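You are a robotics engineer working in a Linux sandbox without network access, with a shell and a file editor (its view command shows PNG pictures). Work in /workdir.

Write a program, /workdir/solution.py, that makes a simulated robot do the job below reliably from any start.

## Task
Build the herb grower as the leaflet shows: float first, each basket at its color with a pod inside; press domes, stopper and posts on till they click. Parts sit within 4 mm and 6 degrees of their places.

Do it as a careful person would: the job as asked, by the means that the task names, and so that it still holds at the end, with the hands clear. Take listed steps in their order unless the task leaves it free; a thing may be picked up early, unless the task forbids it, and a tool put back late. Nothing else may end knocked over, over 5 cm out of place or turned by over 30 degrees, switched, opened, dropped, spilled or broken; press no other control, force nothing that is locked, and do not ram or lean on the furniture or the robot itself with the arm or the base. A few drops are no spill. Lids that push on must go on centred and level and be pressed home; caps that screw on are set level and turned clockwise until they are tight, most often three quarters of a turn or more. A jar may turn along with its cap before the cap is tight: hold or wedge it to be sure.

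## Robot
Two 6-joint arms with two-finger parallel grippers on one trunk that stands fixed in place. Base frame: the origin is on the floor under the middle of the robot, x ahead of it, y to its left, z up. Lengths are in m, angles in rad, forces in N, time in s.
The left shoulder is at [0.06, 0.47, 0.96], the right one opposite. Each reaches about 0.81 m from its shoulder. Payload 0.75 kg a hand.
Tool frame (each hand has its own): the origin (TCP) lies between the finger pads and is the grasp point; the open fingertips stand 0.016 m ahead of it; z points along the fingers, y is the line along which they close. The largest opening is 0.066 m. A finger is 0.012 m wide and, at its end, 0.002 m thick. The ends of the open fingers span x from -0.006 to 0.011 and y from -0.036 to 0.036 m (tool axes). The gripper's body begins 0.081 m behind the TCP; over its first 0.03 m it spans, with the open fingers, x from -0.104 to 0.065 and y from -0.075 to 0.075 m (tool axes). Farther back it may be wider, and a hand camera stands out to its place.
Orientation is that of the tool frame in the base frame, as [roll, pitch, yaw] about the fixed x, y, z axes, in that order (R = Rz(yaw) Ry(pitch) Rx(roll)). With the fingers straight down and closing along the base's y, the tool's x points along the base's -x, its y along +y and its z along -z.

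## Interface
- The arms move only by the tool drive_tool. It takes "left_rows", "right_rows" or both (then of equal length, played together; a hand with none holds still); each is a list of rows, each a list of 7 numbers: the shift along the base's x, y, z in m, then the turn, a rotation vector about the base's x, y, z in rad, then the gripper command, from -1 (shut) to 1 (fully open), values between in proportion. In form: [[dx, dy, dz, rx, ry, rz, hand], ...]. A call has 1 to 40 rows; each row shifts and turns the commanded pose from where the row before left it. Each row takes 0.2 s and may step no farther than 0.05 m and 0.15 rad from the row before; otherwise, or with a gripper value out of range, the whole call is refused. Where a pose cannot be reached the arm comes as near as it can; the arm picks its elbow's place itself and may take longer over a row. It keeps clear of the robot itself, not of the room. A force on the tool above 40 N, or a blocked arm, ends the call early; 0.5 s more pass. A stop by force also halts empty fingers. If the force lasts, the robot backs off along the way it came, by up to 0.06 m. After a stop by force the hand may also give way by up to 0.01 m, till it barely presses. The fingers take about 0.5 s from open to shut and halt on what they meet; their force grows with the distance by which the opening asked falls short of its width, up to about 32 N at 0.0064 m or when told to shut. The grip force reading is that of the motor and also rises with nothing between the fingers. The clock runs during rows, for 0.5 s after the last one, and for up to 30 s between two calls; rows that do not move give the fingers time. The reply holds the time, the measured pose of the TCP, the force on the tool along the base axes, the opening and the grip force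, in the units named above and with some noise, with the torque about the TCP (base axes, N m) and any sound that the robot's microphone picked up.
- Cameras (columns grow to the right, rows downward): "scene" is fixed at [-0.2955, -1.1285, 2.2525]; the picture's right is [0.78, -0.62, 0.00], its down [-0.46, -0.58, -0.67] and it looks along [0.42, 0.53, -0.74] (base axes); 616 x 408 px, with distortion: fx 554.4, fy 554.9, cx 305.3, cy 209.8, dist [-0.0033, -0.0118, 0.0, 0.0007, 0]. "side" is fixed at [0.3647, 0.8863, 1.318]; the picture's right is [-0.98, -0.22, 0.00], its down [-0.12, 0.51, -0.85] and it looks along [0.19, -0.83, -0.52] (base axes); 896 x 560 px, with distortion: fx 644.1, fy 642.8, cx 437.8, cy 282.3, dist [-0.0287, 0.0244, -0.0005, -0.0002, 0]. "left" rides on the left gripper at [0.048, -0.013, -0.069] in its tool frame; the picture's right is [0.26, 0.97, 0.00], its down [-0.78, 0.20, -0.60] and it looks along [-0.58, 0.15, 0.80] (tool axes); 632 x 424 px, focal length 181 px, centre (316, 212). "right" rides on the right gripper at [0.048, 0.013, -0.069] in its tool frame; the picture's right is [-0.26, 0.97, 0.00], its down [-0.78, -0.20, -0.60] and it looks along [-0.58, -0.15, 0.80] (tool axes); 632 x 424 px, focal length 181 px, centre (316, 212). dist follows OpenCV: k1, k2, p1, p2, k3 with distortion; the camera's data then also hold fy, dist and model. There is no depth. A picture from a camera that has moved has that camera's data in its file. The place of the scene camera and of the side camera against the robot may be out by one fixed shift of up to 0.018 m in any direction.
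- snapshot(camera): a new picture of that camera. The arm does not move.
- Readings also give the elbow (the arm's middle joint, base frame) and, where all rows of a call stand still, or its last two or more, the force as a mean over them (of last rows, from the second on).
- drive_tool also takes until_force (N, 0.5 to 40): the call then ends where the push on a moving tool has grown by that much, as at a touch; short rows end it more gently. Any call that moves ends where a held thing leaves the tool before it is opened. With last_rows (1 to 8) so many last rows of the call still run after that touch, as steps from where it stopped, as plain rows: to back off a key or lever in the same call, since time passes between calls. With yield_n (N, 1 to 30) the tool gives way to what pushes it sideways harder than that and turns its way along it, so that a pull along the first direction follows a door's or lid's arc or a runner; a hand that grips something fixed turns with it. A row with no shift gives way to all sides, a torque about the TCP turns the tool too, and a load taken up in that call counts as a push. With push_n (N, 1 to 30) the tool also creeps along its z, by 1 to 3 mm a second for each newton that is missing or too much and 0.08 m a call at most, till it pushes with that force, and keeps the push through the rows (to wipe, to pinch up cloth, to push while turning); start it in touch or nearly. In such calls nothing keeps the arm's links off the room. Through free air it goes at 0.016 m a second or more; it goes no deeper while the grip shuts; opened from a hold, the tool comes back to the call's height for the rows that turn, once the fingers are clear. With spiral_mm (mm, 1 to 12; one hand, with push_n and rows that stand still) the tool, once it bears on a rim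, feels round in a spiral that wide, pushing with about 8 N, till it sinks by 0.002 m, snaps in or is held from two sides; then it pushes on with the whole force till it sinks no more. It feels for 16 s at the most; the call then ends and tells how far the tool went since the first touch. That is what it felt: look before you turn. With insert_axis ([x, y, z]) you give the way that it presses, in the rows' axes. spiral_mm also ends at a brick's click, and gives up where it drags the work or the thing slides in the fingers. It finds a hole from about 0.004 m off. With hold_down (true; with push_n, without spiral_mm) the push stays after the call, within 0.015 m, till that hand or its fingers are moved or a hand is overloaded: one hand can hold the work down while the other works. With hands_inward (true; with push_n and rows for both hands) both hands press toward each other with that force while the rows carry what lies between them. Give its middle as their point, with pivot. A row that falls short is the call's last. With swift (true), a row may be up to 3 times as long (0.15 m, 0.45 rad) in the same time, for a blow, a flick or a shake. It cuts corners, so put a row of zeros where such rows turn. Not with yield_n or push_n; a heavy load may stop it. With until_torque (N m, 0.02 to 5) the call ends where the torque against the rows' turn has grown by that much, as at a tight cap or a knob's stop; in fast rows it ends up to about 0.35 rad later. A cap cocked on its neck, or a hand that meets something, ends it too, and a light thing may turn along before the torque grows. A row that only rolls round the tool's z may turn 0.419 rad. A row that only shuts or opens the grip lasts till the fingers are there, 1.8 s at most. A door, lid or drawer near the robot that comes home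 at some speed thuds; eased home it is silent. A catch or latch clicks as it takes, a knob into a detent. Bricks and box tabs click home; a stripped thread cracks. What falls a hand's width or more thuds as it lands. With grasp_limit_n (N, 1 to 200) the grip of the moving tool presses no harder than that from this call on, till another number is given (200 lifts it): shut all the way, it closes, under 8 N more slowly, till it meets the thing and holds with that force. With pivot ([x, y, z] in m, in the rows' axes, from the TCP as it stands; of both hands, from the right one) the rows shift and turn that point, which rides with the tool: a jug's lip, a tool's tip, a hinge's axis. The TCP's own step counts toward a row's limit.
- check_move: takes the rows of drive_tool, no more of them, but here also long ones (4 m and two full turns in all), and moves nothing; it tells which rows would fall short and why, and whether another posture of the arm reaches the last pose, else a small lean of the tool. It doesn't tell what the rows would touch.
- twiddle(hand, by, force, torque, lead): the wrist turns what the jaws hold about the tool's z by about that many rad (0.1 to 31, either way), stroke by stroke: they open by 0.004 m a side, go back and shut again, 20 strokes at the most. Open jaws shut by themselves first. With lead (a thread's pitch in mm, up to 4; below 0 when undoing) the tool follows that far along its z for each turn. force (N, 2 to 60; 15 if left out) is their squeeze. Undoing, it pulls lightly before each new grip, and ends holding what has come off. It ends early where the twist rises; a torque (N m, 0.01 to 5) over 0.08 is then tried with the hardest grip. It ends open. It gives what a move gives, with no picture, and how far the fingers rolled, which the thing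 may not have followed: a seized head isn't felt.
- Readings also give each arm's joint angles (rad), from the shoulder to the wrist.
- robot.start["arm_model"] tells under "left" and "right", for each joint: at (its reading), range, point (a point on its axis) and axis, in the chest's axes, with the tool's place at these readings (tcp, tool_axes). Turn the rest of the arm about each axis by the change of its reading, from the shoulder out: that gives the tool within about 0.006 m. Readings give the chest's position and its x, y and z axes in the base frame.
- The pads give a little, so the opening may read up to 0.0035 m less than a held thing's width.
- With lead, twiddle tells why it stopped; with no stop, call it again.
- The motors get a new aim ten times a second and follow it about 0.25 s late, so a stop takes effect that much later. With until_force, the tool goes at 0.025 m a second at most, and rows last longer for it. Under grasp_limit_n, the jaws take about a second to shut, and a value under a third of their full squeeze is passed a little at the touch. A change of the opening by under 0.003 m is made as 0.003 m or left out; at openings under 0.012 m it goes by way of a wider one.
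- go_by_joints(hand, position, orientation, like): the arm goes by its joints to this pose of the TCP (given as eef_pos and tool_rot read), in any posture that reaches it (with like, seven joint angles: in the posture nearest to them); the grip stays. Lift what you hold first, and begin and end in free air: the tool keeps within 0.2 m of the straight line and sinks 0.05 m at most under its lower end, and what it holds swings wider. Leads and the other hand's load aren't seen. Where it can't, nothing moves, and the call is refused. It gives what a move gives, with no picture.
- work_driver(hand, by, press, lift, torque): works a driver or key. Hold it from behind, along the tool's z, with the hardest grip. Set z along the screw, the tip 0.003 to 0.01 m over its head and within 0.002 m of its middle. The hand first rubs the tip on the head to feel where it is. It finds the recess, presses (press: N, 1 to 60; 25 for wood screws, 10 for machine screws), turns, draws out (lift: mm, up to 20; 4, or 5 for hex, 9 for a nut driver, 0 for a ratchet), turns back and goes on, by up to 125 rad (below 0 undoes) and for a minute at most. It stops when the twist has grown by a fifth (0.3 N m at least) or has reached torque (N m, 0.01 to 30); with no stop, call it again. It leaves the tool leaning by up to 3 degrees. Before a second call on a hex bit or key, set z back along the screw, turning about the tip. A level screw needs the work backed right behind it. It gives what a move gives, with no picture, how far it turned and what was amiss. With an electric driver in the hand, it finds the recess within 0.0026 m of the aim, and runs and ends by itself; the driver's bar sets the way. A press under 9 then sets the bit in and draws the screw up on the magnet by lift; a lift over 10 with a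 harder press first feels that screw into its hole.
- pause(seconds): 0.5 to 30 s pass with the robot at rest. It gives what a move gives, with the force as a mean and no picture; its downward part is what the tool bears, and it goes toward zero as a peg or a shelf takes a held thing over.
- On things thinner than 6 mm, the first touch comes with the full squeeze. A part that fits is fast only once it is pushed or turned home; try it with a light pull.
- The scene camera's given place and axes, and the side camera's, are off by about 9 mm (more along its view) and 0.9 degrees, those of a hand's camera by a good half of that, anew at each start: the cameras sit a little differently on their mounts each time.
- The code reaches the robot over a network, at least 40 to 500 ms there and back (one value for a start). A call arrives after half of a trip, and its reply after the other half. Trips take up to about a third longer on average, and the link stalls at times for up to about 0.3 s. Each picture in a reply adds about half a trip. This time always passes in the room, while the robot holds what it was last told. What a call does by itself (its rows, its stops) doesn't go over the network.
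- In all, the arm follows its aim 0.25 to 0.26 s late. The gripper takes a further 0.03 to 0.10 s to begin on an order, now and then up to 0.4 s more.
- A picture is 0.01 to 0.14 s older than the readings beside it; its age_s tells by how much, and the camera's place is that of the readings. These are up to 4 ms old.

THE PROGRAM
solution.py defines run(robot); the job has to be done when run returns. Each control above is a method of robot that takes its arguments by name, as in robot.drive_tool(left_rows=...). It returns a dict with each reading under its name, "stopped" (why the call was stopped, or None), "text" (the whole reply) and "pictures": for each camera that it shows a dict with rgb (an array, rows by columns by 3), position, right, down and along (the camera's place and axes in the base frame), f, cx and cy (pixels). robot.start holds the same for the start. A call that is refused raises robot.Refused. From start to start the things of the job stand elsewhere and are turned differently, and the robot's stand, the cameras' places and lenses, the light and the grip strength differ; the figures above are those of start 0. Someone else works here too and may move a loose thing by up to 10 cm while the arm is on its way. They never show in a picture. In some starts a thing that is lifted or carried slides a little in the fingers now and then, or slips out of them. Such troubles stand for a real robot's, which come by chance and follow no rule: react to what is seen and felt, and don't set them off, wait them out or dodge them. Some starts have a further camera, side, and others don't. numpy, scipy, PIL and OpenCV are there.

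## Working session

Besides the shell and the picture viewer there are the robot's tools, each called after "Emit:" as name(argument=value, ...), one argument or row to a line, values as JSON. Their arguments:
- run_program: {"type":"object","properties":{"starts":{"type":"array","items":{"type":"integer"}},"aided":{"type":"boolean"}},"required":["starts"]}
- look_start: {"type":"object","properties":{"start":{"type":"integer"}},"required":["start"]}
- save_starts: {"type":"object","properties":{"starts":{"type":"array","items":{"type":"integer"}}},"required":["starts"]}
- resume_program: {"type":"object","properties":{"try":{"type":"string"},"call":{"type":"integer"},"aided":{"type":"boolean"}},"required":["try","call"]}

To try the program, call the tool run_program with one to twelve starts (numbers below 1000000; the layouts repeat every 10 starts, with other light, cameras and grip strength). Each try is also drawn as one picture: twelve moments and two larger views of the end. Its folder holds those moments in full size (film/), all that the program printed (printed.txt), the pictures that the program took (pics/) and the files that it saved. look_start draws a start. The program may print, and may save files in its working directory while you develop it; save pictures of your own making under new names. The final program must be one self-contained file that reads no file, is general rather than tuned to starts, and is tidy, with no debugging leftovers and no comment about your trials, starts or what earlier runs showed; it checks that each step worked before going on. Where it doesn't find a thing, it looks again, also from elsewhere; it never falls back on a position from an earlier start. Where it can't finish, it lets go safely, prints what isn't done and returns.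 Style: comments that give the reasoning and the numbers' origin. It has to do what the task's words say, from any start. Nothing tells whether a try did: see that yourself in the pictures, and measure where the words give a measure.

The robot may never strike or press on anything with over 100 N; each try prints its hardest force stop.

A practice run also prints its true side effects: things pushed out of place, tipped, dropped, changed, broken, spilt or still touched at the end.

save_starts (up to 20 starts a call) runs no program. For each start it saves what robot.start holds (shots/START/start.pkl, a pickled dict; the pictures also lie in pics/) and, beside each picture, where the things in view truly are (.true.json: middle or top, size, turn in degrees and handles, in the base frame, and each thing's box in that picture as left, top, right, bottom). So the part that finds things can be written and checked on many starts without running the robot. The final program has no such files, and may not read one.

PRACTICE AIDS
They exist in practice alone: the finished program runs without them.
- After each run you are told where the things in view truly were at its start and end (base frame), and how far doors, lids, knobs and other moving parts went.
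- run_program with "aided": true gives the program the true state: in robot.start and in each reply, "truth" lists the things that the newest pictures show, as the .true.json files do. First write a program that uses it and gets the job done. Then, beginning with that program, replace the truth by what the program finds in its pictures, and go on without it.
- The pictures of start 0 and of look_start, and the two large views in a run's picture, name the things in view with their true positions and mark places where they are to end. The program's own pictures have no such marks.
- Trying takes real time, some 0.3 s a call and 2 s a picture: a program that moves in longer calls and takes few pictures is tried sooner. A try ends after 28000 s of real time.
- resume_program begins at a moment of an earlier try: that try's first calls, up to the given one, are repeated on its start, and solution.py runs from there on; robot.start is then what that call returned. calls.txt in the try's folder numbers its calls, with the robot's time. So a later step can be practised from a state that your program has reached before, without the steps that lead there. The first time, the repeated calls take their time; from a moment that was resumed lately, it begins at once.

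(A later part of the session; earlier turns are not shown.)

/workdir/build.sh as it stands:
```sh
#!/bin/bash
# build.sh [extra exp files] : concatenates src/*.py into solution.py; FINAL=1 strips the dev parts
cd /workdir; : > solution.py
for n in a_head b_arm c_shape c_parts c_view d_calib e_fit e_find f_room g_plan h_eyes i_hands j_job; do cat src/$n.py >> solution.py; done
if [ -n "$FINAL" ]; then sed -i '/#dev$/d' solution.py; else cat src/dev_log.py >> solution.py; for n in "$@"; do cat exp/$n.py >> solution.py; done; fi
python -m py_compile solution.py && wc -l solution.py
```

```bash
cd /workdir && FINAL=1 ./build.sh && wc solution.py && awk 'length>120' solution.py | wc -l && grep -n -i -E "#dev|trial|earlier run|layout|start [0-9]|truth|debug|open\(|pickle|log\(" solution.py | head -20; python -m pyflakes solution.py 2>&1 | head; sed -n 1,420p solution.py
```

```text
2632 solution.py
  2632  19639 148592 solution.py
0
678:    shade = np.log(np.asarray(rgb, np.float32) + 8)
697:        shade = np.log(self.rgb.astype(np.float32) + 30)
723:            costs = [cv2.transform(np.square(hue - paint[:3]), 0.5 / np.square([paint[3:]])) + np.log(paint[3:]).sum()
1161:    trials = []
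1163:        trial, around = thing.at(T), others + [rider.at(T @ rider.pose) for rider in thing.riders]
1164:        near = showing(trial, views)[:12]
1165:        if trial.shape.round:
1167:            level = trial.shape is DOME and lean_of(T) < 1 * DEG and not on_edge(trial, others)
1168:            loose = spread(trial, 5, 4, 4, 10) if 0.5 < lean_of(T) < 2.6 else spread(trial, 6, 6, 3 * (not level), 3)
1169:            edges = fit(trial, near, loose, around, (4, 3, 2, 1.5, 1))
1173:                fit(trial, near, spread(trial, 6, 0.2, 0.02, 3), around, (6, 5, 4, 3, 2))
1174:            edges = fit(trial, near, spread(trial, 3, 1.5, 0.4, 1.5), around, (2, 2, 1.5, 1, 1))
1175:        paint = likeness(trial, near, around)
1176:        skin = carry(trial.pose, trial.shape.skin) + 4 * MM * UP          # clear of what it stands on
1180:                   or other.shape is trial.shape and norm(other.middle - trial.middle) < 14 * MM for other in others):
1181:            trials.append((belief * edges * (paint + 0.2), edges, paint, trial))
1182:    return sorted(trials, key=lambda trial: -trial[0])
1198:def second_thoughts(thing, trials, views, others):
1199:    """A fit stays near where it began, so unless nearly all edges were found the best trial is tried again.
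1203:        return sorted(trials + ranked(trials[0][3], poses, views, others, rough), key=lambda trial: -trial[0])
python3.13: No module named pyflakes
"""Builds the herb grower: float, deck, baskets, pods, domes, stopper, posts and lamp bar.

Lengths are in metres and angles in radians; a pose is a 4 x 4 matrix in the base frame.
"""
import contextlib
import copy
import functools
import itertools
import re

import cv2
import numpy as np
from scipy.linalg import block_diag
from scipy.ndimage import map_coordinates
from scipy.sparse import coo_matrix
from scipy.sparse.csgraph import connected_components
from scipy.spatial import ConvexHull
from scipy.spatial.transform import Rotation

MM = 1e-3
DEG = np.pi / 180
UP = np.array([0.0, 0.0, 1.0])


class Trouble(Exception):
    """A step that did not work; the caller looks again and tries once more."""


# ---------------------------------------------------------------- geometry

def turn(axis, angle):
    """Rotation matrices about axis 0, 1 or 2, for an angle or an array of angles."""
    angle = np.asarray(angle, float)
    i, j = (axis + 1) % 3, (axis + 2) % 3
    R = np.zeros(angle.shape + (3, 3))
    R[..., axis, axis] = 1
    R[..., i, i] = R[..., j, j] = np.cos(angle)
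    R[..., j, i] = np.sin(angle)
    R[..., i, j] = -R[..., j, i]
    return R


def pose(position=(0, 0, 0), R=np.eye(3)):
    position, R = np.asarray(position, float), np.asarray(R, float)
    T = np.zeros(np.broadcast_shapes(position.shape[:-1], R.shape[:-2]) + (4, 4))
    T[..., :3, :3], T[..., :3, 3], T[..., 3, 3] = R, position, 1
    return T


def inverse(T):
    R = np.swapaxes(T[..., :3, :3], -1, -2)
    return pose(-(R @ T[..., :3, 3:])[..., 0], R)


def carry(T, points):
    """Points of a frame (n x 3) in the axes that its pose, or each of its poses, is given in."""
    return np.asarray(points, float) @ np.swapaxes(T[..., :3, :3], -1, -2) + T[..., None, :3, 3]


def place(T, point):
    return T[..., :3, :3] @ np.asarray(point, float) + T[..., :3, 3]


def shifted(T, shift):
    return pose(T[..., :3, 3] + shift, T[..., :3, :3])


def spin(vector):
    return Rotation.from_rotvec(vector).as_matrix()


def spin_of(R):
    return Rotation.from_matrix(R).as_rotvec()


def nudged(T, step):
    """The pose shifted by step[:3] and turned about its own origin by step[3:]."""
    return pose(T[..., :3, 3] + step[..., :3], spin(step[..., 3:]) @ T[..., :3, :3])


def gap(A, B):
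    """The step that takes pose A to pose B."""
    R = B[..., :3, :3] @ np.swapaxes(A[..., :3, :3], -1, -2)
    return np.concatenate([B[..., :3, 3] - A[..., :3, 3], spin_of(R)], -1)


def norm(v):
    return np.linalg.norm(v, axis=-1)


def unit(v):
    return v / np.maximum(norm(v), 1e-12)[..., None]


def combinations(*ranges):
    """One flat array for each range, which together run through all their combinations."""
    return [values.ravel() for values in np.meshgrid(*ranges)]


def heading_of(T):
    return np.arctan2(T[1, 0], T[0, 0])


def lean_of(T):
    """Angle between a frame's z and the vertical."""
    return np.arccos(np.clip(T[2, 2], -1, 1))


def laid_flat(T, height):
    """A pose with the same place and heading, but level and at a height."""
    return pose([*T[:2, 3], height], turn(2, heading_of(T)))


def tool_axes(heading, tilt):
    """Fingers down, closing level, with the camera looking toward the heading. A positive tilt
    swings the fingers forward, which lowers the camera and lengthens the reach."""
    return turn(2, heading) @ turn(1, np.pi - np.asarray(tilt))




# ---------------------------------------------------------------- the arms

# Link lengths as in robot.start["arm_model"]: upper arm (with its sideways kink), forearm, hand.
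UPPER_ARM = np.array([0.0595, 0.0, 0.300])
FOREARM, HAND = 0.300, 0.1997
# The model's joint ranges less a margin. The elbow stays bent and the wrist kinked, because a
# straight one turns a millimetre of command into a large swing of the joints.
JOINT_RANGE = np.array([[-2.0, 2.0], [-1.7, 1.222], [0.50, 2.9], [-1.5, 1.5], [0.22, 2.12], [-2.97, 2.97]])
# The joints are position servos with dry friction. Their stiffness is in N m/rad; the rest is from
# moving them to and fro in free air: the lead (rad) by which a command must run ahead before a joint
# follows, and how that lead and the joint's sag grow with each N m of the arm's own weight.
STIFFNESS = np.array([43.0, 200.0, 230.0, 10.4, 37.0, 10.4])
LEAD = np.array([2.6, 4.3, 7.7, 2.2, 2.8, 3.0]) * 1e-3
LEAD_PER_TORQUE = np.array([0, 1.25, 0, 0, 0, 0]) * 1e-3
SAG_PER_TORQUE = np.array([0, 2.6, 2.0, 7.0, 5.0, 0]) * 1e-3
FULL_OPENING = 0.066


class Arm:
    """One arm. All poses and joint angles that pass in and out of this class are the true ones,
    that is the readings corrected by the calibration."""

    def __init__(self, robot, name):
        self.robot, self.name = robot, name
        self.side = s = 1 if name == "left" else -1
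        self.stated_shoulder = np.add(robot.start["arm_model"][name]["point"][1], robot.start["chest position"])
        self.stated_mount = pose([0.04775, -0.01266 * s, -0.06938], Rotation.from_matrix(np.transpose(
            [[0.2561 * s, 0.9666, 0], [-0.7761, 0.2056 * s, -0.5962], [-0.5763, 0.1528 * s, 0.8028]])).as_matrix())
        self.errors = np.zeros(15)              # what the calibration finds; see ARM_ERRORS
        self.picture, self.camera_shifts = robot.start["pictures"][name], []
        self.paints = None                      # the paints as its camera sees them
        self.grip = 1.0
        # The thing in the hand; its pose in the tool frame, by the latest picture and as it was
        # taken; the move that took it.
        self.held, self.hold, self.first_hold, self.took = None, None, None, None
        self.clicks = 0                         # how many have been heard
        self.take_reading(robot.start)
        self.lose_command()

    # -- kinematics

    @property
    def shoulder(self):
        return self.stated_shoulder + self.errors[12:]

    def links(self, q):
        """Tool pose, and a point on and the direction of each joint's axis."""
        q = np.asarray(q, float)
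        s = -self.side              # the left arm is the right one's mirror image
        waist = turn(2, s * q[..., 0])
        upper = waist @ turn(1, q[..., 1])
        fore = upper @ turn(1, q[..., 2])
        rolled = fore @ turn(2, s * q[..., 3])
        hand = rolled @ turn(1, q[..., 4]) @ turn(2, s * q[..., 5])
        elbow = self.shoulder + upper @ UPPER_ARM
        wrist = elbow + FOREARM * fore[..., 2]
        shoulder = np.broadcast_to(self.shoulder, wrist.shape)
        points = np.stack([shoulder, shoulder, elbow, wrist, wrist, wrist], -2)
        axes = np.stack([s * waist[..., 2], waist[..., 1], waist[..., 1],
                         s * fore[..., 2], rolled[..., 1], s * hand[..., 2]], -2)
        return pose(wrist + HAND * hand[..., 2], hand), points, axes

    def fk(self, q):
        return self.links(q)[0]

    def ik(self, T):
        """Joint angles for tool poses, elbow up; beyond reach the elbow comes out straight."""
        s = -self.side
        wrist = T[..., :3, 3] - HAND * T[..., :3, 2] - self.shoulder
        upper, kink = norm(UPPER_ARM), np.arctan2(UPPER_ARM[0], UPPER_ARM[2])
        bend = np.arccos(np.clip(((wrist ** 2).sum(-1) - upper ** 2 - FOREARM ** 2) / (2 * upper * FOREARM), -1, 1))
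        azimuth = np.arctan2(wrist[..., 1], wrist[..., 0])
        lift = (np.arctan2(norm(wrist[..., :2]), wrist[..., 2])
                - np.arctan2(FOREARM * np.sin(bend), upper + FOREARM * np.cos(bend)))
        M = np.swapaxes(turn(2, azimuth) @ turn(1, lift + bend), -1, -2) @ T[..., :3, :3]
        return np.stack([s * azimuth, lift - kink, bend + kink, s * np.arctan2(M[..., 1, 2], M[..., 0, 2]),
                         np.arccos(np.clip(M[..., 2, 2], -1, 1)), s * np.arctan2(M[..., 2, 1], -M[..., 2, 0])], -1)

    def slack(self, q):
        """How far joint angles stay inside their ranges; below 0 they are out of reach."""
        read = q - self.errors[:6]
        return np.minimum(read - JOINT_RANGE[:, 0], JOINT_RANGE[:, 1] - read).min(-1)

    def camera_at(self, read, errors):
        """The hand camera's pose at these joint readings if the arm had these errors."""
        T = self.fk(read + errors[..., :6]) @ nudged(self.stated_mount, errors[..., 6:12])
        return shifted(T, errors[..., 12:] - self.errors[12:])

    def give(self, q, force, at=(0, 0, 0)):
        """How far the joints yield to a force on a point of the tool frame."""
        T, points, axes = self.links(q)
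        return (np.cross(place(T, at)[..., None, :] - points, force[..., None, :]) * axes).sum(-1) / STIFFNESS

    def rest(self, q):
        """How far beyond its command each joint comes to rest, and by how much more or less through friction."""
        T, points, axes = self.links(q)
        elbow, wrist = points[..., 2, :], points[..., 3, :]
        torque = 0
        for joint, middle, weight in ((1, (self.shoulder + elbow) / 2, 7.8), (2, (elbow + wrist) / 2, 7.8),
                                      (5, place(T, [0, 0, -0.11]), 8.8)):
            moment = (np.cross(middle[..., None, :] - points, -weight * UP) * axes).sum(-1)
            torque = torque + moment * (np.arange(6) <= joint)
        load = self.give(q, -self.held.shape.weight * UP) if self.held else 0
        return SAG_PER_TORQUE * torque + load, LEAD + LEAD_PER_TORQUE * np.abs(torque)

    # -- readings

    def take_reading(self, reply):
        self.reply = reply
        # The position reading is finer than the joints', the joints' turn finer than the angles'.
        joints = np.delete(reply[self.name + "_joint angles"], 2)
        self.read = self.ik(pose(reply[self.name + "_eef_pos"] + self.errors[12:], self.fk(joints)[:3, :3]))
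        self.opening = reply[self.name + "_grip_width"]
        if self.held:
            self.held.pose = self.tool @ self.hold

    @property
    def q(self):
        return self.read + self.errors[:6]

    @property
    def tool(self):
        return self.fk(self.q)

    @property
    def tcp(self):
        return self.tool[:3, 3]

    def listen(self, reply):
        self.clicks += bool(re.search("heard:.*(snap|click)", reply["text"]))
        return reply

    def look(self):
        self.picture = picture = self.listen(self.robot.snapshot(camera=self.name))["pictures"][self.name]
        axes = Rotation.from_matrix(np.transpose([picture["right"], picture["down"], picture["along"]])).as_matrix()
        stated = pose(picture["position"], axes) @ inverse(self.stated_mount)
        # The camera's stated place is the freshest reading there is, but for a fixed shift.
        self.camera_shifts.append(stated[:3, 3] - self.reply[self.name + "_eef_pos"])
        return View(self, picture, self.ik(shifted(stated, self.errors[12:] - np.median(self.camera_shifts, 0))))

    def imagine(self, T):
        """The view from another tool pose, to tell what it would show; its pixels mean nothing."""
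        return View(self, self.picture, self.ik(T) - self.errors[:6])

    # -- commands

    def lose_command(self):
        """Rows count from the robot's last command, which it does not tell. At first and after a
        stop it is only known to be near the tool; the next moves show where."""
        self.command = self.read - self.rest(self.read)[0]
        self.command_variance = 20.0            # in units of one move's own scatter, squared
        self.drag = np.zeros(6)                 # which way each joint was last pulled, -1 to 1

    def send(self, commands, grip=None, **options):
        """Plays joint commands, one a row, with a new grip from the second row on. Returns the text
        of what ended the call early, if anything."""
        poses = [self.fk(self.command)]
        for T in self.fk(commands):
            last = poses[-1]
            step = gap(last, T)
            pieces = int(max(norm(step[:3]) / 0.048, norm(step[3:]) / 0.145)) + 1
            poses += [nudged(last, step * k / pieces) for k in range(1, pieces + 1)]
        poses = np.array(poses)
        rows = np.c_[gap(poses[:-1], poses[1:]).round(7), np.full(len(poses) - 1, self.grip)]
        if grip is not None:
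            rows[1:, 6] = self.grip = grip
        self.command = commands[-1]
        for part in np.array_split(rows, (len(rows) + 39) // 40):
            reply = self.listen(self.robot.drive_tool(**{self.name + "_rows": part.tolist()}, **options))
            self.take_reading(reply)
            if reply["stopped"] or "out of reach" in reply["text"]:
                self.lose_command()
                return reply["stopped"] or "out of reach"
        return None

    def paced(self, start, path, pace):
        """A path cut into rows of pace metres, easing in and out."""
        path = np.vstack([start, path])
        steps = gap(self.fk(path[:-1]), self.fk(path[1:]))
        length = np.r_[0, np.cumsum(np.maximum(norm(steps[:, :3]), 0.33 * norm(steps[:, 3:])) + 1e-9)]
        marks = [0.0]
        while marks[-1] < length[-1]:
            done = marks[-1]
            marks.append(done + min(pace, 5 * MM + 1.2 * done, 2 * MM + 0.55 * (length[-1] - done)))
        return np.transpose([np.interp(marks[1:], length, angles) for angles in path.T])

    def follow(self, *paths, pace=0.03, free=True, push=0):
        """Runs along paths of joint angles, each joint's command leading by its friction. In free air
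        the place where the arm comes to rest corrects the idea of where the command lies. push adds
        to the commands, to press."""
        rows = self.q[None]
        for path in paths:
            rows = np.vstack([rows, self.paced(rows[-1], path, pace)])
        rows = rows - self.errors[:6]
        # A joint turns round only for more than 1 mrad, which is about the noise of its reading.
        drags, turning = [], rows[0]
        for row in rows[1:]:
            moved = (np.abs(row - turning) > 1e-3) | ((row - turning) * self.drag > 0) & (np.abs(self.drag) == 1)
            self.drag = np.where(moved, np.sign(row - turning), self.drag)
            turning = np.where(moved, row, turning)
            drags.append(self.drag)
        sag, lead = self.rest(rows[1:])
        commands = rows[1:] - sag + lead * np.array(drags) + push
        start = self.read
        stop = self.send(np.vstack([commands, commands[-1]]))
        if free and not stop:
            # Only a joint that did move tells where its command is; one that stuck only bounds it.
            miss = self.read - rows[-1]
            slid = ((self.read - start) * self.drag > 1.5e-3) | (miss * self.drag < 0)
            beyond = miss - np.clip(miss, lead[-1] * (self.drag - 1), lead[-1] * (self.drag + 1))
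            gain = self.command_variance / (self.command_variance + 1)
            self.command = self.command + gain * np.where(slid, miss, beyond)
            self.command_variance = gain + 0.04
        return stop

    def line(self, target, start=None):
        """Joint angles along the straight way to a tool pose."""
        start = self.tool if start is None else start
        step = gap(start, target)
        count = int(max(norm(step[:3]) / 0.005, norm(step[3:]) / 0.03)) + 1
        return self.ik(nudged(start, step * np.linspace(0, 1, count + 1)[1:, None]))

    def swing(self, q, start=None):
        """Joint angles along the way that turns each joint evenly."""
        start = self.q if start is None else start
        return np.linspace(start, q, int(np.abs(q - start).max() / 0.025) + 2)[1:]

    def settle(self, target, within=1.0 * MM, tries=3):
        """Corrects the last millimetres to a pose in free air. Each move scatters by 0.7 mm."""
        for _ in range(tries):
            miss = gap(self.tool, target)
            if norm(miss[:2]) < within and abs(miss[2]) < 2 * within and norm(miss[3:]) < 12 * within:
                break
            self.follow(self.line(target), pace=0.008)

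    def press(self, over, force, at):
        """Bears down with a force, at a point of the tool frame, keeping over a pose. The joints'
        commands run ahead by just what that force bends them, so that nothing pushes sideways."""
        target = shifted(over, (self.tcp[2] - over[2, 3] - 1.5 * MM) * UP)
        return self.follow(self.line(target), pace=1 * MM, free=False, push=self.give(self.q, -force * UP, at))

    def ease(self):
        """Takes the joints' commands back to where friction alone holds the arm still."""
        self.drag = np.zeros(6)
        return self.send(np.tile(self.read - self.rest(self.read)[0], (4, 1)))

    def set_opening(self, width, **options):
        self.send(np.tile(self.command, (4, 1)), float(np.clip(2 * width / FULL_OPENING - 1, -1, 1)), **options)

    def shut(self, force):
        self.set_opening(0, grasp_limit_n=force)


# ---------------------------------------------------------------- shapes (given in mm)

def rounded(length, width, corner, x=0, y=0):
    """Outline of a rectangle with round corners."""
    angle = (np.linspace(0, 90, 7) + 90 * np.arange(4)[:, None]) * DEG
    middles = np.array([[1, 1], [-1, 1], [-1, -1], [1, -1]]) * (np.array([length, width]) / 2 - corner) + [x, y]
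    return (middles[:, None] + corner * np.stack([np.cos(angle), np.sin(angle)], -1)).reshape(-1, 2)


def circle(diameter, x=0, y=0):
    return rounded(diameter, diameter, diameter / 2, x, y)


def ring(outer, inner, foot, top):
    """Profile of a tube, from its diameters and heights."""
    return [(inner / 2, foot), (outer / 2, foot), (outer / 2, top), (inner / 2, top)]


def along_outline(outline, count=None):
    """Evenly spaced points on a closed outline, and its direction at each."""
    closed = np.vstack([outline, outline[:1]]).astype(float)
    length = np.r_[0, np.cumsum(norm(np.diff(closed, axis=0)) + 1e-9)]
    count = count or int(length[-1] / np.clip(length[-1] / 36, 2, 8))
    marks = (np.arange(count) + 0.5) * length[-1] / count
    side = np.searchsorted(length, marks) - 1
    return np.transpose([np.interp(marks, length, c) for c in closed.T]), unit(np.diff(closed, axis=0))[side]


def lines_at(outline, height):
    """An outline as sharp edges: rows of a point (m) and the edge's direction there."""
    points, directions = along_outline(outline)
    return np.c_[points * MM, np.full(len(points), height * MM), directions, np.zeros(len(points))]


class Section:
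    """Signed distances (m, below 0 inside) to a plane figure: an outline with holes."""

    def __init__(self, outlines):
        corners = np.vstack(outlines)
        self.cell = 0.25 if np.ptp(corners, axis=0).min() < 60 else 0.5
        self.low = corners.min(0) - 20
        self.size = ((corners.max(0) + 20 - self.low) / self.cell).astype(int)
        inside = np.zeros(self.size[::-1], np.uint8)
        cv2.fillPoly(inside, [np.int32(np.round((o - self.low) / self.cell)) for o in outlines], 1)
        self.table = self.cell * (cv2.distanceTransform(1 - inside, cv2.DIST_L2, 5) + 0.5 * inside
                                  - cv2.distanceTransform(inside, cv2.DIST_L2, 5))
```

Emit:
run_program(
  starts=[470,471,472,473,474,475,476,477,478,479],
)

```text
start 470: the program ran to its end; ended at 2517 s after 1081 calls; force stops 0; side effects: none; picture: runs/026_start470/film.png
truly, at the start (base frame, m): stoneware trough middle [0.559, 0.074, 0.773], turned 27.0 degrees; level float middle [0.561, -0.13, 0.79], turned -98.0 degrees; planting deck middle [0.571, 0.437, 0.761], turned 0.0 degrees; green seed basket middle [0.665, -0.387, 0.769], turned -19.0 degrees; peat pod middle [0.457, -0.257, 0.771], turned -90.0 degrees; purple seed basket middle [0.457, -0.327, 0.781], turned -90.0 degrees; peat pod middle [0.533, -0.257, 0.771], turned -90.0 degrees; yellow seed basket middle [0.77, -0.344, 0.758], turned -129.0 degrees; peat pod middle [0.581, -0.26, 0.771], turned 80.0 degrees; red seed basket middle [0.533, -0.327, 0.781], turned -90.0 degrees; peat pod middle [0.685, -0.257, 0.771], turned -90.0 degrees; lamp bar middle [0.571, 0.33, 0.768], turned 0.0 degrees; humidity dome middle [0.457, -0.19, 0.764], turned -90.0 degrees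; humidity dome middle [0.533, -0.19, 0.764], turned -90.0 degrees; humidity dome middle [0.609, -0.19, 0.764], turned -90.0 degrees; humidity dome middle [0.719, -0.176, 0.764], turned 108.0 degrees
truly, at the end (base frame, m): stoneware trough middle [0.496, 0.133, 0.773], turned 25.0 degrees; level float middle [0.58, 0.197, 0.79], turned -8.0 degrees; planting deck middle [0.496, 0.133, 0.807], turned 25.0 degrees; green seed basket middle [0.402, 0.098, 0.801], turned -155.0 degrees; peat pod middle [0.403, 0.098, 0.8], turned 128.0 degrees; purple seed basket middle [0.451, 0.12, 0.801], turned 127.0 degrees; peat pod middle [0.451, 0.121, 0.8], turned 130.0 degrees; yellow seed basket middle [0.498, 0.141, 0.801], turned 126.0 degrees; peat pod middle [0.497, 0.142, 0.8], turned 109.0 degrees; red seed basket middle [0.545, 0.163, 0.801], turned 10.0 degrees; peat pod middle [0.546, 0.164, 0.8], turned -54.0 degrees; lamp bar middle [0.498, 0.132, 0.938], turned 26.0 degrees; humidity dome middle [0.402, 0.098, 0.834], turned 107.0 degrees; humidity dome middle [0.451, 0.12, 0.834], turned -147.0 degrees; humidity dome middle [0.498, 0.141, 0.834], turned -94.0 degrees; humidity dome middle [0.545, 0.163, 0.834], turned -111.0 degrees

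start 471: the program ran to its end; ended at 1781 s after 726 calls; force stops 0; side effects: none; picture: runs/026_start471/film.png
truly, at the start (base frame, m): stoneware trough middle [0.497, 0.064, 0.773], turned -37.0 degrees; level float middle [0.62, -0.147, 0.79], turned 109.0 degrees; planting deck middle [0.571, 0.437, 0.761], turned 0.0 degrees; green seed basket middle [0.609, -0.347, 0.781], turned -90.0 degrees; peat pod middle [0.412, -0.271, 0.771], turned -2.0 degrees; purple seed basket middle [0.457, -0.347, 0.781], turned -90.0 degrees; peat pod middle [0.496, -0.291, 0.771], turned -178.0 degrees; yellow seed basket middle [0.685, -0.347, 0.781], turned -90.0 degrees; peat pod middle [0.609, -0.277, 0.771], turned -90.0 degrees; red seed basket middle [0.533, -0.347, 0.781], turned -90.0 degrees; peat pod middle [0.724, -0.28, 0.771], turned 167.0 degrees; lamp bar middle [0.571, 0.33, 0.768], turned 0.0 degrees; humidity dome middle [0.457, -0.21, 0.764], turned -90.0 degrees; humidity dome middle [0.533, -0.21, 0.764], turned -90.0 degrees; humidity dome middle [0.609, -0.21, 0.764], turned -90.0 degrees; humidity dome middle [0.685, -0.21, 0.764], turned -90.0 degrees
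truly, at the end (base frame, m): stoneware trough middle [0.475, 0.109, 0.773], turned 5.0 degrees; level float middle [0.575, 0.139, 0.79], turned 172.0 degrees; planting deck middle [0.476, 0.108, 0.807], turned 5.0 degrees; green seed basket middle [0.375, 0.107, 0.801], turned 102.0 degrees; peat pod middle [0.376, 0.108, 0.8], turned -170.0 degrees; purple seed basket middle [0.427, 0.112, 0.801], turned 108.0 degrees; peat pod middle [0.447, -0.31, 0.759], turned -106.0 degrees; yellow seed basket middle [0.48, 0.116, 0.801], turned -102.0 degrees; peat pod middle [0.61, -0.277, 0.771], turned -90.0 degrees; red seed basket middle [0.531, 0.121, 0.801], turned 7.0 degrees; peat pod middle [0.725, -0.28, 0.771], turned 167.0 degrees; lamp bar middle [0.571, 0.33, 0.768], turned 0.0 degrees; humidity dome middle [0.458, -0.21, 0.764], turned -90.0 degrees; humidity dome middle [0.534, -0.21, 0.764], turned -90.0 degrees; humidity dome middle [0.61, -0.21, 0.764], turned -90.0 degrees; humidity dome middle [0.686, -0.21, 0.764], turned -90.0 degrees
Stopped because the fingers did not close well on the pod. Not done: pod in the purple basket, pod in the yellow basket, pod in the red basket, dome on the green basket, dome on the purple basket, dome on the yellow basket, dome on the red basket, stopper, post, post, lamp bar.

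start 472: the program ran to its end; ended at 1810 s after 759 calls; force stops 0; side effects: none; picture: runs/026_start472/film.png
truly, at the start (base frame, m): stoneware trough middle [0.572, 0.001, 0.773], turned -133.0 degrees; level float middle [0.649, -0.194, 0.79], turned 100.0 degrees; planting deck middle [0.623, 0.389, 0.761], turned 1.0 degrees; green seed basket middle [0.659, -0.397, 0.781], turned -90.0 degrees; peat pod middle [0.535, -0.359, 0.772], turned -82.0 degrees; purple seed basket middle [0.418, -0.379, 0.754], turned 96.0 degrees; peat pod middle [0.583, -0.327, 0.771], turned -90.0 degrees; yellow seed basket middle [0.735, -0.397, 0.781], turned -90.0 degrees; peat pod middle [0.627, -0.319, 0.771], turned -7.0 degrees; red seed basket middle [0.583, -0.397, 0.781], turned -90.0 degrees; peat pod middle [0.761, -0.341, 0.771], turned 155.0 degrees; lamp bar middle [0.626, 0.282, 0.768], turned 1.0 degrees; humidity dome middle [0.501, -0.282, 0.764], turned 17.0 degrees; humidity dome middle [0.583, -0.26, 0.764], turned -90.0 degrees; humidity dome middle [0.659, -0.26, 0.764], turned -90.0 degrees; humidity dome middle [0.736, -0.283, 0.764], turned -160.0 degrees
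truly, at the end (base frame, m): stoneware trough middle [0.476, 0.028, 0.773], turned -107.0 degrees; level float middle [0.469, -0.077, 0.79], turned 175.0 degrees; planting deck middle [0.477, 0.028, 0.807], turned -107.0 degrees; green seed basket middle [0.513, 0.121, 0.801], turned 18.0 degrees; peat pod middle [0.513, 0.121, 0.8], turned 59.0 degrees; purple seed basket middle [0.499, 0.072, 0.801], turned 20.0 degrees; peat pod middle [0.498, 0.073, 0.8], turned 35.0 degrees; yellow seed basket middle [0.484, 0.022, 0.801], turned -56.0 degrees; peat pod middle [0.484, 0.023, 0.8], turned 85.0 degrees; red seed basket middle [0.469, -0.028, 0.801], turned -43.0 degrees; peat pod middle [0.468, -0.028, 0.8], turned -133.0 degrees; lamp bar middle [0.478, 0.025, 0.938], turned -106.0 degrees; humidity dome middle [0.513, 0.121, 0.834], turned 142.0 degrees; humidity dome middle [0.499, 0.072, 0.834], turned 20.0 degrees; humidity dome middle [0.484, 0.022, 0.834], turned -25.0 degrees; humidity dome middle [0.469, -0.028, 0.834], turned -142.0 degrees

start 473: the program ran to its end; ended at 2143 s after 970 calls; force stops 0; side effects: none; picture: runs/026_start473/film.png
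truly, at the start (base frame, m): stoneware trough middle [0.491, 0.167, 0.773], turned -140.0 degrees; level float middle [0.612, -0.057, 0.79], turned -86.0 degrees; planting deck middle [0.521, 0.537, 0.761], turned 0.0 degrees; green seed basket middle [0.587, -0.251, 0.781], turned -86.0 degrees; peat pod middle [0.385, -0.19, 0.771], turned 175.0 degrees; purple seed basket middle [0.436, -0.261, 0.781], turned -86.0 degrees; peat pod middle [0.452, -0.134, 0.771], turned -7.0 degrees; yellow seed basket middle [0.663, -0.245, 0.781], turned -86.0 degrees; peat pod middle [0.582, -0.181, 0.771], turned -86.0 degrees; red seed basket middle [0.511, -0.256, 0.781], turned -86.0 degrees; peat pod middle [0.658, -0.176, 0.771], turned -86.0 degrees; lamp bar middle [0.521, 0.43, 0.768], turned 0.0 degrees; humidity dome middle [0.38, -0.122, 0.764], turned -41.0 degrees; humidity dome middle [0.502, -0.119, 0.764], turned -86.0 degrees; humidity dome middle [0.559, -0.093, 0.764], turned 167.0 degrees; humidity dome middle [0.653, -0.109, 0.764], turned -86.0 degrees
truly, at the end (base frame, m): stoneware trough middle [0.489, 0.17, 0.773], turned -139.0 degrees; level float middle [0.426, 0.086, 0.79], turned -77.0 degrees; planting deck middle [0.489, 0.169, 0.807], turned -139.0 degrees; green seed basket middle [0.571, 0.228, 0.801], turned -145.0 degrees; peat pod middle [0.571, 0.228, 0.8], turned -6.0 degrees; purple seed basket middle [0.531, 0.193, 0.801], turned -35.0 degrees; peat pod middle [0.532, 0.192, 0.8], turned 130.0 degrees; yellow seed basket middle [0.492, 0.159, 0.801], turned -30.0 degrees; peat pod middle [0.493, 0.16, 0.8], turned -25.0 degrees; red seed basket middle [0.453, 0.125, 0.801], turned -35.0 degrees; peat pod middle [0.454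, 0.125, 0.8], turned -34.0 degrees; lamp bar middle [0.489, 0.168, 0.938], turned -139.0 degrees; humidity dome middle [0.571, 0.228, 0.834], turned 6.0 degrees; humidity dome middle [0.531, 0.193, 0.834], turned -21.0 degrees; humidity dome middle [0.492, 0.159, 0.834], turned -156.0 degrees; humidity dome middle [0.453, 0.125, 0.834], turned 25.0 degrees

start 474: the program ran to its end; ended at 2389 s after 973 calls; force stops 0; side effects: none; picture: runs/026_start474/film.png
truly, at the start (base frame, m): stoneware trough middle [0.538, 0.169, 0.773], turned -151.0 degrees; level float middle [0.591, -0.038, 0.79], turned -111.0 degrees; planting deck middle [0.571, 0.537, 0.761], turned 0.0 degrees; green seed basket middle [0.609, -0.247, 0.781], turned -90.0 degrees; peat pod middle [0.422, -0.195, 0.771], turned 45.0 degrees; purple seed basket middle [0.457, -0.247, 0.781], turned -90.0 degrees; peat pod middle [0.533, -0.177, 0.771], turned -90.0 degrees; yellow seed basket middle [0.78, -0.282, 0.757], turned -113.0 degrees; peat pod middle [0.585, -0.188, 0.771], turned -7.0 degrees; red seed basket middle [0.533, -0.247, 0.781], turned -90.0 degrees; peat pod middle [0.685, -0.177, 0.771], turned -90.0 degrees; lamp bar middle [0.571, 0.43, 0.768], turned 0.0 degrees; humidity dome middle [0.4, -0.114, 0.762], turned -161.0 degrees; humidity dome middle [0.553, -0.092, 0.764], turned 6.0 degrees; humidity dome middle [0.609, -0.11, 0.764], turned -90.0 degrees; humidity dome middle [0.685, -0.11, 0.764], turned -90.0 degrees
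truly, at the end (base frame, m): stoneware trough middle [0.537, 0.17, 0.773], turned -150.0 degrees; level float middle [0.459, 0.099, 0.79], turned -82.0 degrees; planting deck middle [0.537, 0.17, 0.807], turned -150.0 degrees; green seed basket middle [0.629, 0.212, 0.801], turned -21.0 degrees; peat pod middle [0.629, 0.212, 0.8], turned 62.0 degrees; purple seed basket middle [0.584, 0.187, 0.801], turned 92.0 degrees; peat pod middle [0.585, 0.186, 0.8], turned -4.0 degrees; yellow seed basket middle [0.537, 0.161, 0.801], turned 142.0 degrees; peat pod middle [0.536, 0.161, 0.8], turned 72.0 degrees; red seed basket middle [0.492, 0.135, 0.801], turned 149.0 degrees; peat pod middle [0.492, 0.135, 0.8], turned 23.0 degrees; lamp bar middle [0.537, 0.169, 0.938], turned -150.0 degrees; humidity dome middle [0.629, 0.212, 0.834], turned -117.0 degrees; humidity dome middle [0.584, 0.187, 0.834], turned -24.0 degrees; humidity dome middle [0.537, 0.161, 0.834], turned -129.0 degrees; humidity dome middle [0.492, 0.135, 0.834], turned -141.0 degrees

start 475: the program ran to its end; ended at 2389 s after 1045 calls; force stops 0; side effects: none; picture: runs/026_start475/film.png
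truly, at the start (base frame, m): stoneware trough middle [0.591, 0.194, 0.773], turned -157.0 degrees; level float middle [0.65, -0.06, 0.79], turned -90.0 degrees; planting deck middle [0.571, 0.537, 0.761], turned 0.0 degrees; green seed basket middle [0.613, -0.252, 0.781], turned -90.0 degrees; peat pod middle [0.488, -0.181, 0.771], turned 48.0 degrees; purple seed basket middle [0.461, -0.252, 0.781], turned -90.0 degrees; peat pod middle [0.537, -0.182, 0.771], turned -90.0 degrees; yellow seed basket middle [0.689, -0.252, 0.781], turned -90.0 degrees; peat pod middle [0.613, -0.182, 0.771], turned -90.0 degrees; red seed basket middle [0.537, -0.252, 0.781], turned -90.0 degrees; peat pod middle [0.689, -0.182, 0.771], turned -90.0 degrees; lamp bar middle [0.571, 0.43, 0.768], turned 0.0 degrees; humidity dome middle [0.427, -0.083, 0.764], turned -67.0 degrees; humidity dome middle [0.536, -0.115, 0.764], turned -90.0 degrees; humidity dome middle [0.612, -0.115, 0.764], turned -90.0 degrees; humidity dome middle [0.688, -0.115, 0.764], turned -90.0 degrees
truly, at the end (base frame, m): stoneware trough middle [0.521, 0.225, 0.773], turned -141.0 degrees; level float middle [0.456, 0.142, 0.79], turned -53.0 degrees; planting deck middle [0.521, 0.224, 0.807], turned -141.0 degrees; green seed basket middle [0.604, 0.281, 0.801], turned 39.0 degrees; peat pod middle [0.605, 0.28, 0.8], turned 126.0 degrees; purple seed basket middle [0.564, 0.248, 0.801], turned -32.0 degrees; peat pod middle [0.563, 0.249, 0.8], turned 74.0 degrees; yellow seed basket middle [0.523, 0.214, 0.801], turned -36.0 degrees; peat pod middle [0.523, 0.214, 0.8], turned -35.0 degrees; red seed basket middle [0.483, 0.181, 0.801], turned -34.0 degrees; peat pod middle [0.483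, 0.182, 0.8], turned -51.0 degrees; lamp bar middle [0.52, 0.224, 0.938], turned -141.0 degrees; humidity dome middle [0.604, 0.281, 0.834], turned 85.0 degrees; humidity dome middle [0.564, 0.248, 0.834], turned -56.0 degrees; humidity dome middle [0.523, 0.214, 0.834], turned -58.0 degrees; humidity dome middle [0.483, 0.181, 0.834], turned -59.0 degrees

start 476: the program ran to its end; ended at 2334 s after 970 calls; force stops 0; side effects: none; picture: runs/026_start476/film.png
truly, at the start (base frame, m): stoneware trough middle [0.551, 0.208, 0.773], turned -131.0 degrees; level float middle [0.558, -0.005, 0.79], turned 153.0 degrees; planting deck middle [0.52, 0.589, 0.761], turned 4.0 degrees; green seed basket middle [0.563, -0.203, 0.781], turned -89.0 degrees; peat pod middle [0.383, -0.147, 0.771], turned 168.0 degrees; purple seed basket middle [0.411, -0.205, 0.781], turned -89.0 degrees; peat pod middle [0.486, -0.134, 0.771], turned -89.0 degrees; yellow seed basket middle [0.639, -0.202, 0.781], turned -89.0 degrees; peat pod middle [0.562, -0.133, 0.771], turned -89.0 degrees; red seed basket middle [0.487, -0.204, 0.781], turned -89.0 degrees; peat pod middle [0.638, -0.132, 0.771], turned -89.0 degrees; lamp bar middle [0.527, 0.482, 0.768], turned 4.0 degrees; humidity dome middle [0.38, -0.08, 0.764], turned -129.0 degrees; humidity dome middle [0.485, -0.067, 0.764], turned -89.0 degrees; humidity dome middle [0.561, -0.066, 0.764], turned -89.0 degrees; humidity dome middle [0.653, -0.034, 0.764], turned 32.0 degrees
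truly, at the end (base frame, m): stoneware trough middle [0.55, 0.209, 0.773], turned -131.0 degrees; level float middle [0.5, 0.117, 0.79], turned -155.0 degrees; planting deck middle [0.551, 0.209, 0.807], turned -131.0 degrees; green seed basket middle [0.624, 0.279, 0.801], turned -158.0 degrees; peat pod middle [0.623, 0.279, 0.8], turned 86.0 degrees; purple seed basket middle [0.589, 0.24, 0.801], turned -8.0 degrees; peat pod middle [0.589, 0.24, 0.8], turned 117.0 degrees; yellow seed basket middle [0.555, 0.199, 0.801], turned -27.0 degrees; peat pod middle [0.555, 0.198, 0.8], turned -33.0 degrees; red seed basket middle [0.521, 0.161, 0.801], turned -26.0 degrees; peat pod middle [0.522, 0.162, 0.8], turned -37.0 degrees; lamp bar middle [0.552, 0.208, 0.938], turned -131.0 degrees; humidity dome middle [0.624, 0.279, 0.834], turned -57.0 degrees; humidity dome middle [0.589, 0.24, 0.834], turned -25.0 degrees; humidity dome middle [0.555, 0.199, 0.834], turned -43.0 degrees; humidity dome middle [0.521, 0.161, 0.834], turned 72.0 degrees

start 477: the program ran to its end; ended at 2778 s after 1221 calls; force stops 0; side effects: none; picture: runs/026_start477/film.png
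truly, at the start (base frame, m): stoneware trough middle [0.502, 0.202, 0.773], turned -26.0 degrees; level float middle [0.562, 0.067, 0.753], turned 27.0 degrees; planting deck middle [0.522, 0.588, 0.761], turned 1.0 degrees; green seed basket middle [0.559, -0.202, 0.781], turned -90.0 degrees; peat pod middle [0.409, -0.056, 0.771], turned 96.0 degrees; purple seed basket middle [0.407, -0.201, 0.781], turned -90.0 degrees; peat pod middle [0.457, -0.122, 0.771], turned 44.0 degrees; yellow seed basket middle [0.727, -0.263, 0.757], turned -116.0 degrees; peat pod middle [0.511, -0.125, 0.771], turned -130.0 degrees; red seed basket middle [0.483, -0.202, 0.781], turned -90.0 degrees; peat pod middle [0.668, -0.141, 0.771], turned -116.0 degrees; lamp bar middle [0.525, 0.481, 0.768], turned 1.0 degrees; humidity dome middle [0.349, -0.073, 0.762], turned -15.0 degrees; humidity dome middle [0.484, -0.065, 0.764], turned -90.0 degrees; humidity dome middle [0.56, -0.065, 0.764], turned -90.0 degrees; humidity dome middle [0.661, -0.036, 0.764], turned -170.0 degrees
truly, at the end (base frame, m): stoneware trough middle [0.502, 0.202, 0.773], turned -26.0 degrees; level float middle [0.604, 0.177, 0.79], turned -72.0 degrees; planting deck middle [0.502, 0.201, 0.807], turned -26.0 degrees; green seed basket middle [0.416, 0.251, 0.801], turned 79.0 degrees; peat pod middle [0.463, 0.227, 0.8], turned -101.0 degrees; purple seed basket middle [0.463, 0.228, 0.801], turned 172.0 degrees; peat pod middle [0.417, 0.251, 0.8], turned -161.0 degrees; yellow seed basket middle [0.509, 0.206, 0.801], turned -102.0 degrees; peat pod middle [0.509, 0.207, 0.8], turned 16.0 degrees; red seed basket middle [0.557, 0.183, 0.801], turned -161.0 degrees; peat pod middle [0.557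, 0.183, 0.8], turned 153.0 degrees; lamp bar middle [0.504, 0.2, 0.938], turned -25.0 degrees; humidity dome middle [0.416, 0.251, 0.834], turned -47.0 degrees; humidity dome middle [0.463, 0.228, 0.834], turned 55.0 degrees; humidity dome middle [0.509, 0.206, 0.834], turned 52.0 degrees; humidity dome middle [0.557, 0.183, 0.834], turned 138.0 degrees

start 478: the program ran to its end; ended at 1834 s after 893 calls; force stops 0; side effects: none; picture: runs/026_start478/film.png
truly, at the start (base frame, m): stoneware trough middle [0.55, 0.199, 0.773], turned -175.0 degrees; level float middle [0.564, 0.014, 0.79], turned -10.0 degrees; planting deck middle [0.521, 0.587, 0.761], turned 0.0 degrees; green seed basket middle [0.559, -0.197, 0.781], turned -90.0 degrees; peat pod middle [0.407, -0.127, 0.771], turned -90.0 degrees; purple seed basket middle [0.407, -0.197, 0.781], turned -90.0 degrees; peat pod middle [0.516, -0.128, 0.771], turned -79.0 degrees; yellow seed basket middle [0.686, -0.279, 0.758], turned 5.0 degrees; peat pod middle [0.559, -0.127, 0.771], turned -90.0 degrees; red seed basket middle [0.483, -0.197, 0.781], turned -90.0 degrees; peat pod middle [0.626, -0.154, 0.771], turned 151.0 degrees; lamp bar middle [0.521, 0.48, 0.768], turned 0.0 degrees; humidity dome middle [0.393, -0.064, 0.764], turned 32.0 degrees; humidity dome middle [0.483, -0.06, 0.764], turned -90.0 degrees; humidity dome middle [0.559, -0.06, 0.764], turned -90.0 degrees; humidity dome middle [0.634, -0.08, 0.764], turned 19.0 degrees
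truly, at the end (base frame, m): stoneware trough middle [0.549, 0.199, 0.773], turned -175.0 degrees; level float middle [0.45, 0.168, 0.79], turned 3.0 degrees; planting deck middle [0.55, 0.199, 0.807], turned -175.0 degrees; green seed basket middle [0.651, 0.2, 0.801], turned -79.0 degrees; peat pod middle [0.651, 0.2, 0.8], turned -65.0 degrees; purple seed basket middle [0.598, 0.196, 0.801], turned -23.0 degrees; peat pod middle [0.599, 0.196, 0.8], turned 160.0 degrees; yellow seed basket middle [0.547, 0.19, 0.801], turned 61.0 degrees; peat pod middle [0.547, 0.191, 0.8], turned -73.0 degrees; red seed basket middle [0.496, 0.185, 0.801], turned -69.0 degrees; peat pod middle [0.495, 0.185, 0.8], turned 171.0 degrees; lamp bar middle [0.549, 0.2, 0.938], turned -174.0 degrees; humidity dome middle [0.651, 0.2, 0.834], turned 59.0 degrees; humidity dome middle [0.598, 0.196, 0.834], turned -85.0 degrees; humidity dome middle [0.547, 0.19, 0.834], turned -92.0 degrees; humidity dome middle [0.496, 0.185, 0.834], turned 12.0 degrees

start 479: the program ran to its end; ended at 2310 s after 956 calls; force stops 0; side effects: none; picture: runs/026_start479/film.png
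truly, at the start (base frame, m): stoneware trough middle [0.489, 0.088, 0.773], turned 44.0 degrees; level float middle [0.581, -0.145, 0.79], turned -80.0 degrees; planting deck middle [0.571, 0.437, 0.761], turned 0.0 degrees; green seed basket middle [0.602, -0.355, 0.781], turned -91.0 degrees; peat pod middle [0.451, -0.282, 0.771], turned -91.0 degrees; purple seed basket middle [0.45, -0.352, 0.781], turned -91.0 degrees; peat pod middle [0.527, -0.283, 0.771], turned -91.0 degrees; yellow seed basket middle [0.756, -0.324, 0.758], turned 139.0 degrees; peat pod middle [0.603, -0.285, 0.771], turned -91.0 degrees; red seed basket middle [0.526, -0.353, 0.781], turned -91.0 degrees; peat pod middle [0.714, -0.306, 0.771], turned 128.0 degrees; lamp bar middle [0.571, 0.33, 0.768], turned 0.0 degrees; humidity dome middle [0.467, -0.226, 0.764], turned 161.0 degrees; humidity dome middle [0.529, -0.216, 0.764], turned -91.0 degrees; humidity dome middle [0.605, -0.218, 0.764], turned -91.0 degrees; humidity dome middle [0.681, -0.219, 0.764], turned -91.0 degrees
truly, at the end (base frame, m): stoneware trough middle [0.479, 0.107, 0.773], turned 31.0 degrees; level float middle [0.557, 0.178, 0.79], turned 4.0 degrees; planting deck middle [0.48, 0.107, 0.807], turned 31.0 degrees; green seed basket middle [0.39, 0.063, 0.801], turned -10.0 degrees; peat pod middle [0.39, 0.063, 0.8], turned -16.0 degrees; purple seed basket middle [0.435, 0.089, 0.801], turned -75.0 degrees; peat pod middle [0.434, 0.089, 0.8], turned 157.0 degrees; yellow seed basket middle [0.479, 0.115, 0.801], turned 48.0 degrees; peat pod middle [0.48, 0.116, 0.8], turned -40.0 degrees; red seed basket middle [0.524, 0.142, 0.801], turned -29.0 degrees; peat pod middle [0.524, 0.142,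 0.8], turned -174.0 degrees; lamp bar middle [0.479, 0.107, 0.938], turned 31.0 degrees; humidity dome middle [0.39, 0.063, 0.834], turned -125.0 degrees; humidity dome middle [0.435, 0.089, 0.834], turned 172.0 degrees; humidity dome middle [0.479, 0.115, 0.834], turned 156.0 degrees; humidity dome middle [0.524, 0.142, 0.834], turned -128.0 degrees
```

```bash
cd /workdir && cp solution.py dev/final_026.py && ls runs/026_start470 && ls runs/026_start470/film && for d in runs/026_*; do echo $d; cat $d/printed.txt | head -5; grep -c -E "heard:.*snap" $d/calls.txt; done; sed -n 1,40p dev/exact.py; head -5 runs/026_start471/calls.txt
```

```text
calls.txt
film
film.png
pics
printed.txt
solution.py
00_0s.png
01_59s.png
02_160s.png
03_253s.png
04_394s.png
05_615s.png
06_845s.png
07_1103s.png
08_1360s.png
09_1677s.png
10_2075s.png
11_2517s.png
runs/026_start470
0
runs/026_start471
Stopped because the fingers did not close well on the pod. Not done: pod in the purple basket, pod in the yellow basket, pod in the red basket, dome on the green basket, dome on the purple basket, dome on the yellow basket, dome on the red basket, stopper, post, post, lamp bar.
0
runs/026_start472
0
runs/026_start473
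0
runs/026_start474
0
runs/026_start475
0
runs/026_start476
0
runs/026_start477
0
runs/026_start478
0
runs/026_start479
0
# exact replay of a logged run through the FINAL build: every call must equal the logged one. exact.py RUN
import sys,os,re,time,pickle,numpy as np,cv2,glob
sys.path.insert(0,'/workdir'); import util
d='/workdir/runs/'+sys.argv[1]; L=util.calls(d); P=util.pics(d,load=False)
src=open(sys.argv[2] if len(sys.argv)>2 else '/tmp/final.py').read(); G={}; exec(compile(src,'final','exec'),G)
class Done(BaseException): pass
class R:
    class Refused(Exception): pass
    def __init__(s):
        s.start=L[0][2]; s.k=0; s.p=0; s.worst=0
        for c,p in s.start['pictures'].items(): p['rgb']=cv2.imread(f'{d}/pics/000_{c}.png')[...,::-1].copy()
    def __getattr__(s,name):
        def f(**kw):
            s.k+=1; n,k0,rep=L[s.k]; ok=n==name and set(kw)==set(k0)
            for key in kw if ok else ():
                if key.endswith('rows'):
                    ok=np.shape(kw[key])==np.shape(k0[key])
                    if ok: e=np.abs(np.subtract(kw[key],k0[key])).max(); s.worst=max(s.worst,e); ok=e<3e-4
            if not ok: print('DIFFERS at call',s.k,'t',rep.get('time_s'),name,n,s.worst); raise Done
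            if name=='snapshot':
                rep['pictures'][kw['camera']]['rgb']=cv2.imread(P[s.p]['file'])[...,::-1].copy(); s.p+=1
            return rep
        return f
r=R(); t=time.time()
try: G['run'](r); print('same to the end',r.k,len(L)-1,'worst',r.worst)
except Done: pass
print('secs',round(time.time()-t))
1 1.9 s drive_tool
2 4.2 s drive_tool
3 7.1 s drive_tool
4 10.9 s drive_tool
5 11.3 s snapshot
```

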